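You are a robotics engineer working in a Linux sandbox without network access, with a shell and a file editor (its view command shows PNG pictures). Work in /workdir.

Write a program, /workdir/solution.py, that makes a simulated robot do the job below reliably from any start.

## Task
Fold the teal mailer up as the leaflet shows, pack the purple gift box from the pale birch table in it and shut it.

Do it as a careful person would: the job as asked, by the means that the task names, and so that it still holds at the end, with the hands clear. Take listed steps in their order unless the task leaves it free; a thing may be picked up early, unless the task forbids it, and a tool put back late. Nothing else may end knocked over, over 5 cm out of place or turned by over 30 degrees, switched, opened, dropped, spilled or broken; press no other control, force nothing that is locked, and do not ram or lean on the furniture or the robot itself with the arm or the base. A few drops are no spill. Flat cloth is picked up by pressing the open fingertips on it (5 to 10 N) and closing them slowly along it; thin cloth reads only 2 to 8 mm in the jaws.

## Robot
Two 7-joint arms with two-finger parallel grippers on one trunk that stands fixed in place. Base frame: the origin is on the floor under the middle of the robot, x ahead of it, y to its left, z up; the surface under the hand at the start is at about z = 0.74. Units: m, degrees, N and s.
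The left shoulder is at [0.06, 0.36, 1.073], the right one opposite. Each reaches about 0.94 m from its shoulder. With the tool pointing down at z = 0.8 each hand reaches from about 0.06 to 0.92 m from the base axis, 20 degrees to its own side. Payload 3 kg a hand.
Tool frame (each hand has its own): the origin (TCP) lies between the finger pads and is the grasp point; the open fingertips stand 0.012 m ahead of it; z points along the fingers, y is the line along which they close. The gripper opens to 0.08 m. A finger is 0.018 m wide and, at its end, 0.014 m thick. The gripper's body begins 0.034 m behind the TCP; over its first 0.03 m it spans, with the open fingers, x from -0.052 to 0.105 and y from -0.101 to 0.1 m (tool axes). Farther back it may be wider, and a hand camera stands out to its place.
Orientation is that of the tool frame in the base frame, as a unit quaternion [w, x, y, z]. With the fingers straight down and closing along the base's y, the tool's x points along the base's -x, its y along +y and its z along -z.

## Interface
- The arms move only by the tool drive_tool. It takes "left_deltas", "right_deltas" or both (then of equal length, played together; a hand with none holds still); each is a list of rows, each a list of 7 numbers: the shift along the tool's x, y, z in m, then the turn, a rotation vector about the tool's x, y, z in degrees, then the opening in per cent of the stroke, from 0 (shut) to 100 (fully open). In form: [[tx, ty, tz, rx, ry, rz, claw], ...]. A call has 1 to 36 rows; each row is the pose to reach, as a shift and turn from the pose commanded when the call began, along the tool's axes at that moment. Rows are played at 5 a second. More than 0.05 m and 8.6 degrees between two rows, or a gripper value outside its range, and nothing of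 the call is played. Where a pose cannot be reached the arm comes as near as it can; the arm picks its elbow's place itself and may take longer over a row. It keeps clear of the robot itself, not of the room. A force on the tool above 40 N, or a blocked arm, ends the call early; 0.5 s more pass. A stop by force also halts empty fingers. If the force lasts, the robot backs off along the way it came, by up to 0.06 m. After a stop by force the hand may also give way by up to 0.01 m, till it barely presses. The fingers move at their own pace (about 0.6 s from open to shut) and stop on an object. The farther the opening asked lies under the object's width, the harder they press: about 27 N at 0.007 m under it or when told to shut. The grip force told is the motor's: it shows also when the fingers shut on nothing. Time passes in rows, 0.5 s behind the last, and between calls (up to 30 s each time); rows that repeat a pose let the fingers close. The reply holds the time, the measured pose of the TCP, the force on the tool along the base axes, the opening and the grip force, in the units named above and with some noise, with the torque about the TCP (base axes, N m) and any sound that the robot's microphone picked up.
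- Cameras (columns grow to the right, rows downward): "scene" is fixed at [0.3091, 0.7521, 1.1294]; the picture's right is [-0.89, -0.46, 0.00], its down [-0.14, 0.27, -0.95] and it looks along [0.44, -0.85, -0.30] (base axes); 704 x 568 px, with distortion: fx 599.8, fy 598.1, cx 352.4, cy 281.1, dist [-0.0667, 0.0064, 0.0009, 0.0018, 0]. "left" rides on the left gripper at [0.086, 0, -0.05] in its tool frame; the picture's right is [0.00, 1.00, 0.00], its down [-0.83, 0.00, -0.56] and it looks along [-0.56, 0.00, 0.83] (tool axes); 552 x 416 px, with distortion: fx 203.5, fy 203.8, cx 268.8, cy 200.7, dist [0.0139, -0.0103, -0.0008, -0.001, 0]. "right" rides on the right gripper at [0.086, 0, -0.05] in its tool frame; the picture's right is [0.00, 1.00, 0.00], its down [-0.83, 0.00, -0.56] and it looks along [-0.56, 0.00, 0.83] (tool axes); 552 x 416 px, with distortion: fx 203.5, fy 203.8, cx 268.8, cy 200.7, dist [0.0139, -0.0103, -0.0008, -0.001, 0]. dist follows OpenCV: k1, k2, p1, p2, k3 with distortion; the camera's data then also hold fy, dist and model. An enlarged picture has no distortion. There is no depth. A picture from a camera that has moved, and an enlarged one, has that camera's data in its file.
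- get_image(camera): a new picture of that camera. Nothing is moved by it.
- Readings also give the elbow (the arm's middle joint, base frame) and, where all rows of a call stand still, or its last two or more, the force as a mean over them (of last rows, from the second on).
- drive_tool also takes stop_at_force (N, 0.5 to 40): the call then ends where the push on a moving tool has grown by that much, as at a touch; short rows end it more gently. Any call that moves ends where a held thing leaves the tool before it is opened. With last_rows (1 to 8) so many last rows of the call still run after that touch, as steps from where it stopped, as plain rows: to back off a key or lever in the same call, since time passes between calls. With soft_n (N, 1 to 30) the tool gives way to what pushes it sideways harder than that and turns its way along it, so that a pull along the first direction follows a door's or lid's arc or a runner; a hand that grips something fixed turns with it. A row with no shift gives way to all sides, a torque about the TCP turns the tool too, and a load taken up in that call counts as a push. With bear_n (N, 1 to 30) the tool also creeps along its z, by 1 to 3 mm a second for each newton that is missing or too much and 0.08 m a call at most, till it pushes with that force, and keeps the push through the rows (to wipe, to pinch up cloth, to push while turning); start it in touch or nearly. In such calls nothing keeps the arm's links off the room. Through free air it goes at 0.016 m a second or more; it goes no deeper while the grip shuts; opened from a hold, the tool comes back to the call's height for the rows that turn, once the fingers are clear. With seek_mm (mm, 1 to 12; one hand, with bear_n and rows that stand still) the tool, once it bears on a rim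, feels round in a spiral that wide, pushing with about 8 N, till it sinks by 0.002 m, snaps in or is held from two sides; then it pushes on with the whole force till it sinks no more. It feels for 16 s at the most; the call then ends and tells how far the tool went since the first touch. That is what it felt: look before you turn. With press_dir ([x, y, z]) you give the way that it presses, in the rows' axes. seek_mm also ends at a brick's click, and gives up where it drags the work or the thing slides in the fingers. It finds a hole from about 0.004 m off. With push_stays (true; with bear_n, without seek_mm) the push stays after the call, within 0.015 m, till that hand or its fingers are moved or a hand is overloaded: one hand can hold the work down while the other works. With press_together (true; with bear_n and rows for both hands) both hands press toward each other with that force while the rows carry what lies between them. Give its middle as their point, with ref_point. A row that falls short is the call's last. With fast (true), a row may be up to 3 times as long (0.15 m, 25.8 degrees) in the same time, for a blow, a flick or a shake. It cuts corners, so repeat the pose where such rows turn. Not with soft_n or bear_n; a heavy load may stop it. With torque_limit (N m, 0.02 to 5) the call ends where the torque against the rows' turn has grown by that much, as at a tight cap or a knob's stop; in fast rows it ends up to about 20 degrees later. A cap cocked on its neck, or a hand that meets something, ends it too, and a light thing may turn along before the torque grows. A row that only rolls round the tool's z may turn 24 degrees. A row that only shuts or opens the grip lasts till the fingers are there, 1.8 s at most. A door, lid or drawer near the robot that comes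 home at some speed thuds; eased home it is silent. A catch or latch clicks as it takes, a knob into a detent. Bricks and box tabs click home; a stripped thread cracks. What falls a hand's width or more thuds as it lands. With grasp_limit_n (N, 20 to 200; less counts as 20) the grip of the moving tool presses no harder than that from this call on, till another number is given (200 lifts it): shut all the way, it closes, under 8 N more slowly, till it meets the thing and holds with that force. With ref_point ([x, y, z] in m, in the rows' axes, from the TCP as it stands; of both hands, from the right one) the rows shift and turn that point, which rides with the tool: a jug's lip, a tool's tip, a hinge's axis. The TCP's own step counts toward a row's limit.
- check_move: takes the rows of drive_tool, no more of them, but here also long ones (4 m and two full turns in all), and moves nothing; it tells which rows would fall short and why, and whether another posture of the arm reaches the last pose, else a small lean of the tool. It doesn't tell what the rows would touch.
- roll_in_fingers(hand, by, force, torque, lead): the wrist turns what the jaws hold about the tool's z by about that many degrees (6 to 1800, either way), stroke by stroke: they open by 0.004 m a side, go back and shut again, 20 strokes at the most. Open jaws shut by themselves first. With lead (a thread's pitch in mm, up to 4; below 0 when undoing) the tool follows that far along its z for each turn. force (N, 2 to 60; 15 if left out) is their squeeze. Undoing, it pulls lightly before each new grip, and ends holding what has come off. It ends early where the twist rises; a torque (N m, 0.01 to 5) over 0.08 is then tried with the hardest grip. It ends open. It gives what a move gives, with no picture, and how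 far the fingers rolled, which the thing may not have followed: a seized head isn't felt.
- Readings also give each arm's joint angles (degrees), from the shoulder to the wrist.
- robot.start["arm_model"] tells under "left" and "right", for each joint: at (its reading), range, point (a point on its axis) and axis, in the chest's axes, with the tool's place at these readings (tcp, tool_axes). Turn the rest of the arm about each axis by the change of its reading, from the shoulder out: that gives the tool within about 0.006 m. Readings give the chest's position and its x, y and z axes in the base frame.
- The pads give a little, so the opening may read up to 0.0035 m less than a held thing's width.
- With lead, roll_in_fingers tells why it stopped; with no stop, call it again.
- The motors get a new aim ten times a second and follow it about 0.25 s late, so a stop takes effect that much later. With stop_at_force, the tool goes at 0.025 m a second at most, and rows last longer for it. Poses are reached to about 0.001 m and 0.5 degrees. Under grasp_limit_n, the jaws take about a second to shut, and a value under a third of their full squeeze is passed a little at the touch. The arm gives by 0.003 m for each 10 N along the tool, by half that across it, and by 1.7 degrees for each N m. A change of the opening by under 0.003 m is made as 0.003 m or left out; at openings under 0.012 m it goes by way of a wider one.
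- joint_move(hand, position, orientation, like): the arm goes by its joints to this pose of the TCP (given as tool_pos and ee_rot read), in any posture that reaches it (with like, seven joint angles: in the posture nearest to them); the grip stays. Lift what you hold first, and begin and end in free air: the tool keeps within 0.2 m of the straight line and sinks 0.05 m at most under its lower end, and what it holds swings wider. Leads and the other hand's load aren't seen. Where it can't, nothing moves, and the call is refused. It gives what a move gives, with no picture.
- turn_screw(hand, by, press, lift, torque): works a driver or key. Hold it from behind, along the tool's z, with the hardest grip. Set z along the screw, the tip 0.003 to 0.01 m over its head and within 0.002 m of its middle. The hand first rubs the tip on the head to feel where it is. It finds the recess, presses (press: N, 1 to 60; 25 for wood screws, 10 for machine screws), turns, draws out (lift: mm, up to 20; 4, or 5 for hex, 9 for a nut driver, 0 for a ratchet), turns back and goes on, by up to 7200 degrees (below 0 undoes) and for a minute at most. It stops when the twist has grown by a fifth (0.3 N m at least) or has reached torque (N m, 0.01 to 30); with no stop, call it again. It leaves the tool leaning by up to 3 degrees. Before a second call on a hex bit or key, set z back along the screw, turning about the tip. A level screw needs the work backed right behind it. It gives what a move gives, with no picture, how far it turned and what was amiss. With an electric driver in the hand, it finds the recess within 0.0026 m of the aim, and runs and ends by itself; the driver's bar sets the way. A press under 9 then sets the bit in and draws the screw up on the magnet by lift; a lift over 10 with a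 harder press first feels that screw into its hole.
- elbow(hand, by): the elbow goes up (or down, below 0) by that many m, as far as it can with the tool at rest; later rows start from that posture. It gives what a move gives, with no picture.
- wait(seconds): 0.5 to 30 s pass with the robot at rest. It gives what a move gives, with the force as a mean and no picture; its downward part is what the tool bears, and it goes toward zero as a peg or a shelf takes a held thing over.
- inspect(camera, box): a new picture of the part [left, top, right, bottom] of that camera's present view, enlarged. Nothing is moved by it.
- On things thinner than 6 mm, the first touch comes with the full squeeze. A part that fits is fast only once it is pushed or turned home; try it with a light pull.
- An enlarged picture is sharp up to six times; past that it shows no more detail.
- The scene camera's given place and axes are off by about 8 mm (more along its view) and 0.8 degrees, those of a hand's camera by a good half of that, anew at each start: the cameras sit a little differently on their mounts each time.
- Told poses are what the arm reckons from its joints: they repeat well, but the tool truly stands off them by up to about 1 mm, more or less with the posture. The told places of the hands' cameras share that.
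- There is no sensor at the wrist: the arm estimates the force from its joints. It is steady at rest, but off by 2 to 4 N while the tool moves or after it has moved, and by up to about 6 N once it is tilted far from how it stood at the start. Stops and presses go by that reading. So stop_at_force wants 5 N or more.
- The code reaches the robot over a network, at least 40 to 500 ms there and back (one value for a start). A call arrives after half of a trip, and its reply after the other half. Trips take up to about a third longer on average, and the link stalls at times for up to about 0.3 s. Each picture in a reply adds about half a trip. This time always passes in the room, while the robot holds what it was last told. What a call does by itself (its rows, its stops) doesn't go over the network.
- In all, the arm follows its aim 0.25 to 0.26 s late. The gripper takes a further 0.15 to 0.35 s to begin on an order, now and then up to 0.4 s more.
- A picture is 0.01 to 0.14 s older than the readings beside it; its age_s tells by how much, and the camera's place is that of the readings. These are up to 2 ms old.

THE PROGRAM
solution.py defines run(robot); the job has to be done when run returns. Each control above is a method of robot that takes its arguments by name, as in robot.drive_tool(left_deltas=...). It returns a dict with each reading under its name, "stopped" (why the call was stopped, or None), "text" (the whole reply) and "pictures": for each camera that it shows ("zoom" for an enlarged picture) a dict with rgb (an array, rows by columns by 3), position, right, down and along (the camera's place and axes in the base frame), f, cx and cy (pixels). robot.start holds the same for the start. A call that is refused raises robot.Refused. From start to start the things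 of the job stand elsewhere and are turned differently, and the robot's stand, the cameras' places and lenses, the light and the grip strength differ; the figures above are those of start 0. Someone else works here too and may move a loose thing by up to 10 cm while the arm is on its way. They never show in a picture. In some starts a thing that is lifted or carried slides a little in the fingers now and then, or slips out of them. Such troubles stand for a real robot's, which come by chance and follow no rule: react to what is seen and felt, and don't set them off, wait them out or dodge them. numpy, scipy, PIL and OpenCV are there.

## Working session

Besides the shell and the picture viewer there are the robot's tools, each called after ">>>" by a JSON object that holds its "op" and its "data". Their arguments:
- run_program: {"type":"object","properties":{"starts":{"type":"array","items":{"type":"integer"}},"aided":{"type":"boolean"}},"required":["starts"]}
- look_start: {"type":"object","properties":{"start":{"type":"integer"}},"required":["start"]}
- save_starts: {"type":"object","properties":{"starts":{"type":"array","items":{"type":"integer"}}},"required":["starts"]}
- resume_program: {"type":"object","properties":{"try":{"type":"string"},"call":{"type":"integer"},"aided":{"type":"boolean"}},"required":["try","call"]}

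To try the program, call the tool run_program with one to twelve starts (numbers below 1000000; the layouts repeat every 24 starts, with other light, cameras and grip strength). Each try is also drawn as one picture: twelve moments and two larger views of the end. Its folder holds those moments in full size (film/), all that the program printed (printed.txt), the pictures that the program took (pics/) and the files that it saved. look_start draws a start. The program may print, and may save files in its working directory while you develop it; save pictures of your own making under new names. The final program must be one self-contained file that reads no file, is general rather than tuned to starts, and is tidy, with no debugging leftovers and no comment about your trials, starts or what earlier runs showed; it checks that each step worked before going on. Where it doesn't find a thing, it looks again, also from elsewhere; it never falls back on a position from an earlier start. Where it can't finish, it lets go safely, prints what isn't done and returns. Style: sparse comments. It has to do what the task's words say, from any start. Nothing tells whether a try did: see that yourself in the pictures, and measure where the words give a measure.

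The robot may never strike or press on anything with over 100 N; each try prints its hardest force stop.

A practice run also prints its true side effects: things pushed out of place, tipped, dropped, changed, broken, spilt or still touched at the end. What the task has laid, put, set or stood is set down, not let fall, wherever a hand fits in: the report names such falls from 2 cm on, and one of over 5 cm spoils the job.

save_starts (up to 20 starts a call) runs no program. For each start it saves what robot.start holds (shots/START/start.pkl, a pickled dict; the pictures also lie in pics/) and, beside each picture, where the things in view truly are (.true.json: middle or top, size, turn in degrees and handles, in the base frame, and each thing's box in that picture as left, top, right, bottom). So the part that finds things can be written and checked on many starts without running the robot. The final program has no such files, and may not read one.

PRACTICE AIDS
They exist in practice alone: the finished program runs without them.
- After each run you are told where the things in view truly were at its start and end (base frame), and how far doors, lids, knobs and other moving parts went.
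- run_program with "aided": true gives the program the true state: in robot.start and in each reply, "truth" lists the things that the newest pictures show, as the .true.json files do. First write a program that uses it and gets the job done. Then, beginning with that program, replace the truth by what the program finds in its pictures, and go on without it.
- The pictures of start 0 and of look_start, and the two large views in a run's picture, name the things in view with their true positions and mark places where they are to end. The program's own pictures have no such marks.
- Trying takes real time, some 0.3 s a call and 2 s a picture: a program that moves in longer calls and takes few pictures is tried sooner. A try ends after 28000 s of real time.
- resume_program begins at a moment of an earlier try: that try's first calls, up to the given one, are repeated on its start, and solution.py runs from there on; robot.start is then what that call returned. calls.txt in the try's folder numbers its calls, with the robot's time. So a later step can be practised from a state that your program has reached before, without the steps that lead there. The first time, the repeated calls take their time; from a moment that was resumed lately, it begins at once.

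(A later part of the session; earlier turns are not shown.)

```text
truly, parts that move: teal mailer left inner wall turns from 90 (shut) to 0 (open) degrees: 0 at the start, 0 to 107 on the way, 90.8 at the end; teal mailer left wall top turns from 90 (shut) to 0 (open) degrees: 0 at the start, -0.2 to 101.3 on the way, 88.2 at the end; teal mailer left outer wall turns from 90 (shut) to 0 (open) degrees: -0 at the start, -0.1 to 90.5 on the way, 89.4 at the end; teal mailer left back ear turns from 90 (shut) to 0 (open) degrees: 0 at the start, 0 to 143.3 on the way, 89.4 at the end; teal mailer left front ear turns from 90 (shut) to 0 (open) degrees: -0 at the start, -10.2 to 140 on the way, 89.4 at the end; teal mailer left lid wing turns from 90 (shut) to 0 (open) degrees: 0 at the start, -10.1 to 172 on the way, 103.3 at the end; teal mailer back wall turns from 90 (shut) to 0 (open) degrees: -0 at the start, -0.1 to 135.3 on the way, 90.9 at the end; teal mailer front wall turns from 90 (shut) to 0 (open) degrees: 0 at the start, 0 to 142.3 on the way, 89.4 at the end
Done: the mailer is folded, packed and shut.

start 387: the program ran to its end; ended at 725 s after 290 calls; force stops 0; side effects: none; picture: runs/103_start387/film.png
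truly, at the start (base frame, m): teal mailer middle [0.704, 0.171, 0.741], turned 41.0 degrees; gift box middle [0.688, -0.11, 0.75], turned 160.0 degrees; teal mailer inside top [0.701, 0.174, 0.742], turned 41.0 degrees; gift box middle [0.74, -0.28, 0.75], turned 3.0 degrees; teal mailer tuck flap middle [0.565, 0.333, 0.741], turned to -0.0 degrees (shut 90.0, open 0.0); teal mailer left lid wing middle [0.537, 0.222, 0.741], turned to 0.0 degrees (shut 90.0, open 0.0); teal mailer lid middle [0.609, 0.281, 0.741], turned to -0.0 degrees (shut 90.0, open 0.0); teal mailer left back ear middle [0.578, 0.157, 0.741], turned to 0.0 degrees (shut 90.0, open 0.0); teal mailer back wall middle [0.656, 0.226, 0.741], turned to -0.0 degrees (shut 90.0, open 0.0); teal mailer right lid wing middle [0.678, 0.344, 0.741], turned to 0.0 degrees (shut 90.0, open 0.0); teal mailer left front ear middle [0.671, 0.048, 0.741], turned to -0.0 degrees (shut 90.0, open 0.0); teal mailer right back ear middle [0.737, 0.294, 0.741], turned to 0.0 degrees (shut 90.0, open 0.0); gift box middle [0.74, 0.4, 0.75], turned 5.0 degrees; teal mailer left outer wall middle [0.622, 0.101, 0.741], turned to -0.0 degrees (shut 90.0, open 0.0); teal mailer left wall top middle [0.603, 0.085, 0.741], turned to 0.0 degrees (shut 90.0, open 0.0); teal mailer left inner wall middle [0.585, 0.069, 0.741], turned to 0.0 degrees (shut 90.0, open 0.0)
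truly, at the end (base frame, m): teal mailer middle [0.633, -0.015, 0.741], turned -84.0 degrees; gift box middle [0.634, -0.016, 0.752], turned 95.0 degrees; teal mailer inside top [0.637, -0.014, 0.742], turned -84.0 degrees; teal mailer right wall top middle [0.642, -0.098, 0.785], turned to 92.0 degrees (shut 90.0, open 0.0); teal mailer left wall top middle [0.625, 0.069, 0.785], turned to 89.0 degrees (shut 90.0, open 0.0); teal mailer right outer wall middle [0.642, -0.1, 0.763], turned to 89.4 degrees (shut 90.0, open 0.0); teal mailer right lid wing middle [0.639, -0.091, 0.767], turned to 94.7 degrees (shut 90.0, open 0.0); teal mailer right inner wall middle [0.641, -0.095, 0.764], turned to 87.1 degrees (shut 90.0, open 0.0); teal mailer left outer wall middle [0.624, 0.071, 0.763], turned to 89.4 degrees (shut 90.0, open 0.0); teal mailer left inner wall middle [0.625, 0.066, 0.764], turned to 90.0 degrees (shut 90.0, open 0.0); teal mailer left lid wing middle [0.624, 0.059, 0.768], turned to 103.4 degrees (shut 90.0, open 0.0); gift box middle [0.74, -0.28, 0.75], turned 3.0 degrees; teal mailer lid middle [0.633, -0.015, 0.783], turned to 91.5 degrees (shut 90.0, open 0.0); teal mailer front wall middle [0.582, -0.02, 0.763], turned to 89.4 degrees (shut 90.0, open 0.0); teal mailer tuck flap middle [0.584, -0.02, 0.762], turned to 87.9 degrees (shut 90.0, open 0.0); gift box middle [0.74, 0.4, 0.75], turned 5.0 degrees
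truly, parts that move: teal mailer tuck flap turns from 90 (shut) to 0 (open) degrees: -0 at the start, -0 to 130.3 on the way, 87.9 at the end; teal mailer left lid wing turns from 90 (shut) to 0 (open) degrees: 0 at the start, -13.1 to 172 on the way, 103.4 at the end; teal mailer lid turns from 90 (shut) to 0 (open) degrees: -0 at the start, -79.6 to 91.5 on the way, 91.5 at the end; teal mailer left back ear turns from 90 (shut) to 0 (open) degrees: 0 at the start, 0 to 144.3 on the way, 89.4 at the end; teal mailer back wall turns from 90 (shut) to 0 (open) degrees: -0 at the start, -0.1 to 136.1 on the way, 90.9 at the end; teal mailer right lid wing turns from 90 (shut) to 0 (open) degrees: 0 at the start, -0.3 to 172 on the way, 94.7 at the end; teal mailer left front ear turns from 90 (shut) to 0 (open) degrees: -0 at the start, -8.9 to 141.8 on the way, 89.4 at the end; teal mailer right back ear turns from 90 (shut) to 0 (open) degrees: 0 at the start, 0 to 142.2 on the way, 89.4 at the end
Done: the mailer is folded, packed and shut.
```

```bash
cd /workdir && cmp solution.py runs/103_start387/solution.py && echo "same file as tested"; cat runs/10[123]_start*/printed.txt | cut -c1-90 | sort | uniq -c; python3 - <<'E'
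from PIL import Image
import glob
m=Image.new('RGB',(414*4,312*3))
for i,s in enumerate([113,119,324,331,338,345,352,359,366,373,380,387]):
    f=sorted(glob.glob(f'runs/103_start{s}/pics/*.png'))[-1]
    m.paste(Image.open(f).convert('RGB').resize((414,312)),(414*(i%4),312*(i//4)))
m.save('dev/m103.png')
E
grep -v -E "^[0-9]+ [0-9.]+ s [a-z_]+$" runs/103_start338/calls.txt runs/101_start204/calls.txt | head; grep -n "suppress(Setback\|except Setback" solution.py
```

```text
same file as tested
     36 Done: the mailer is folded, packed and shut.
      1 Setback while trying to pack the gift box: stopped in row 7 (right hand): the held thing l
      1 Setback while trying to put the gift box aside: stopped in row 15 (right hand): the held t
      1 Setback while trying to put the gift box aside: stopped in row 18 (right hand): the held t
213:        except Setback:
814:        except Setback:
866:            with suppress(Setback, self.robot.Refused):
870:            with suppress(Setback, self.robot.Refused):
881:            except Setback as setback:
1039:        except Setback:
1135:        with suppress(Setback):
1139:                with suppress(Setback):
```

View /workdir/dev/m103.png

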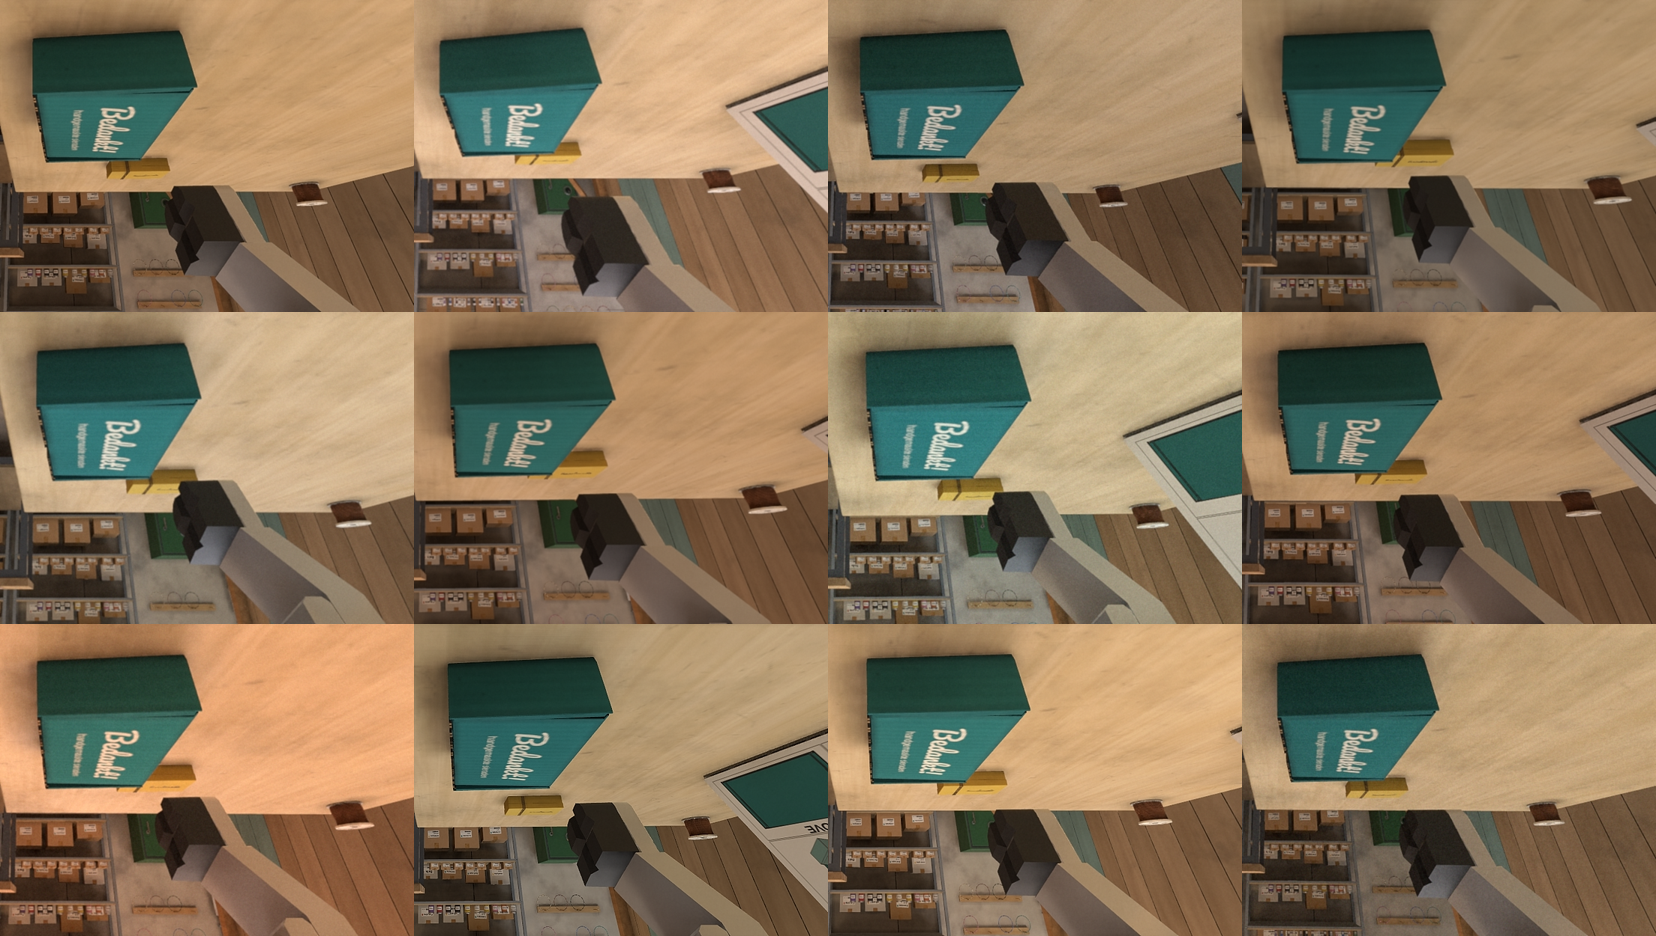

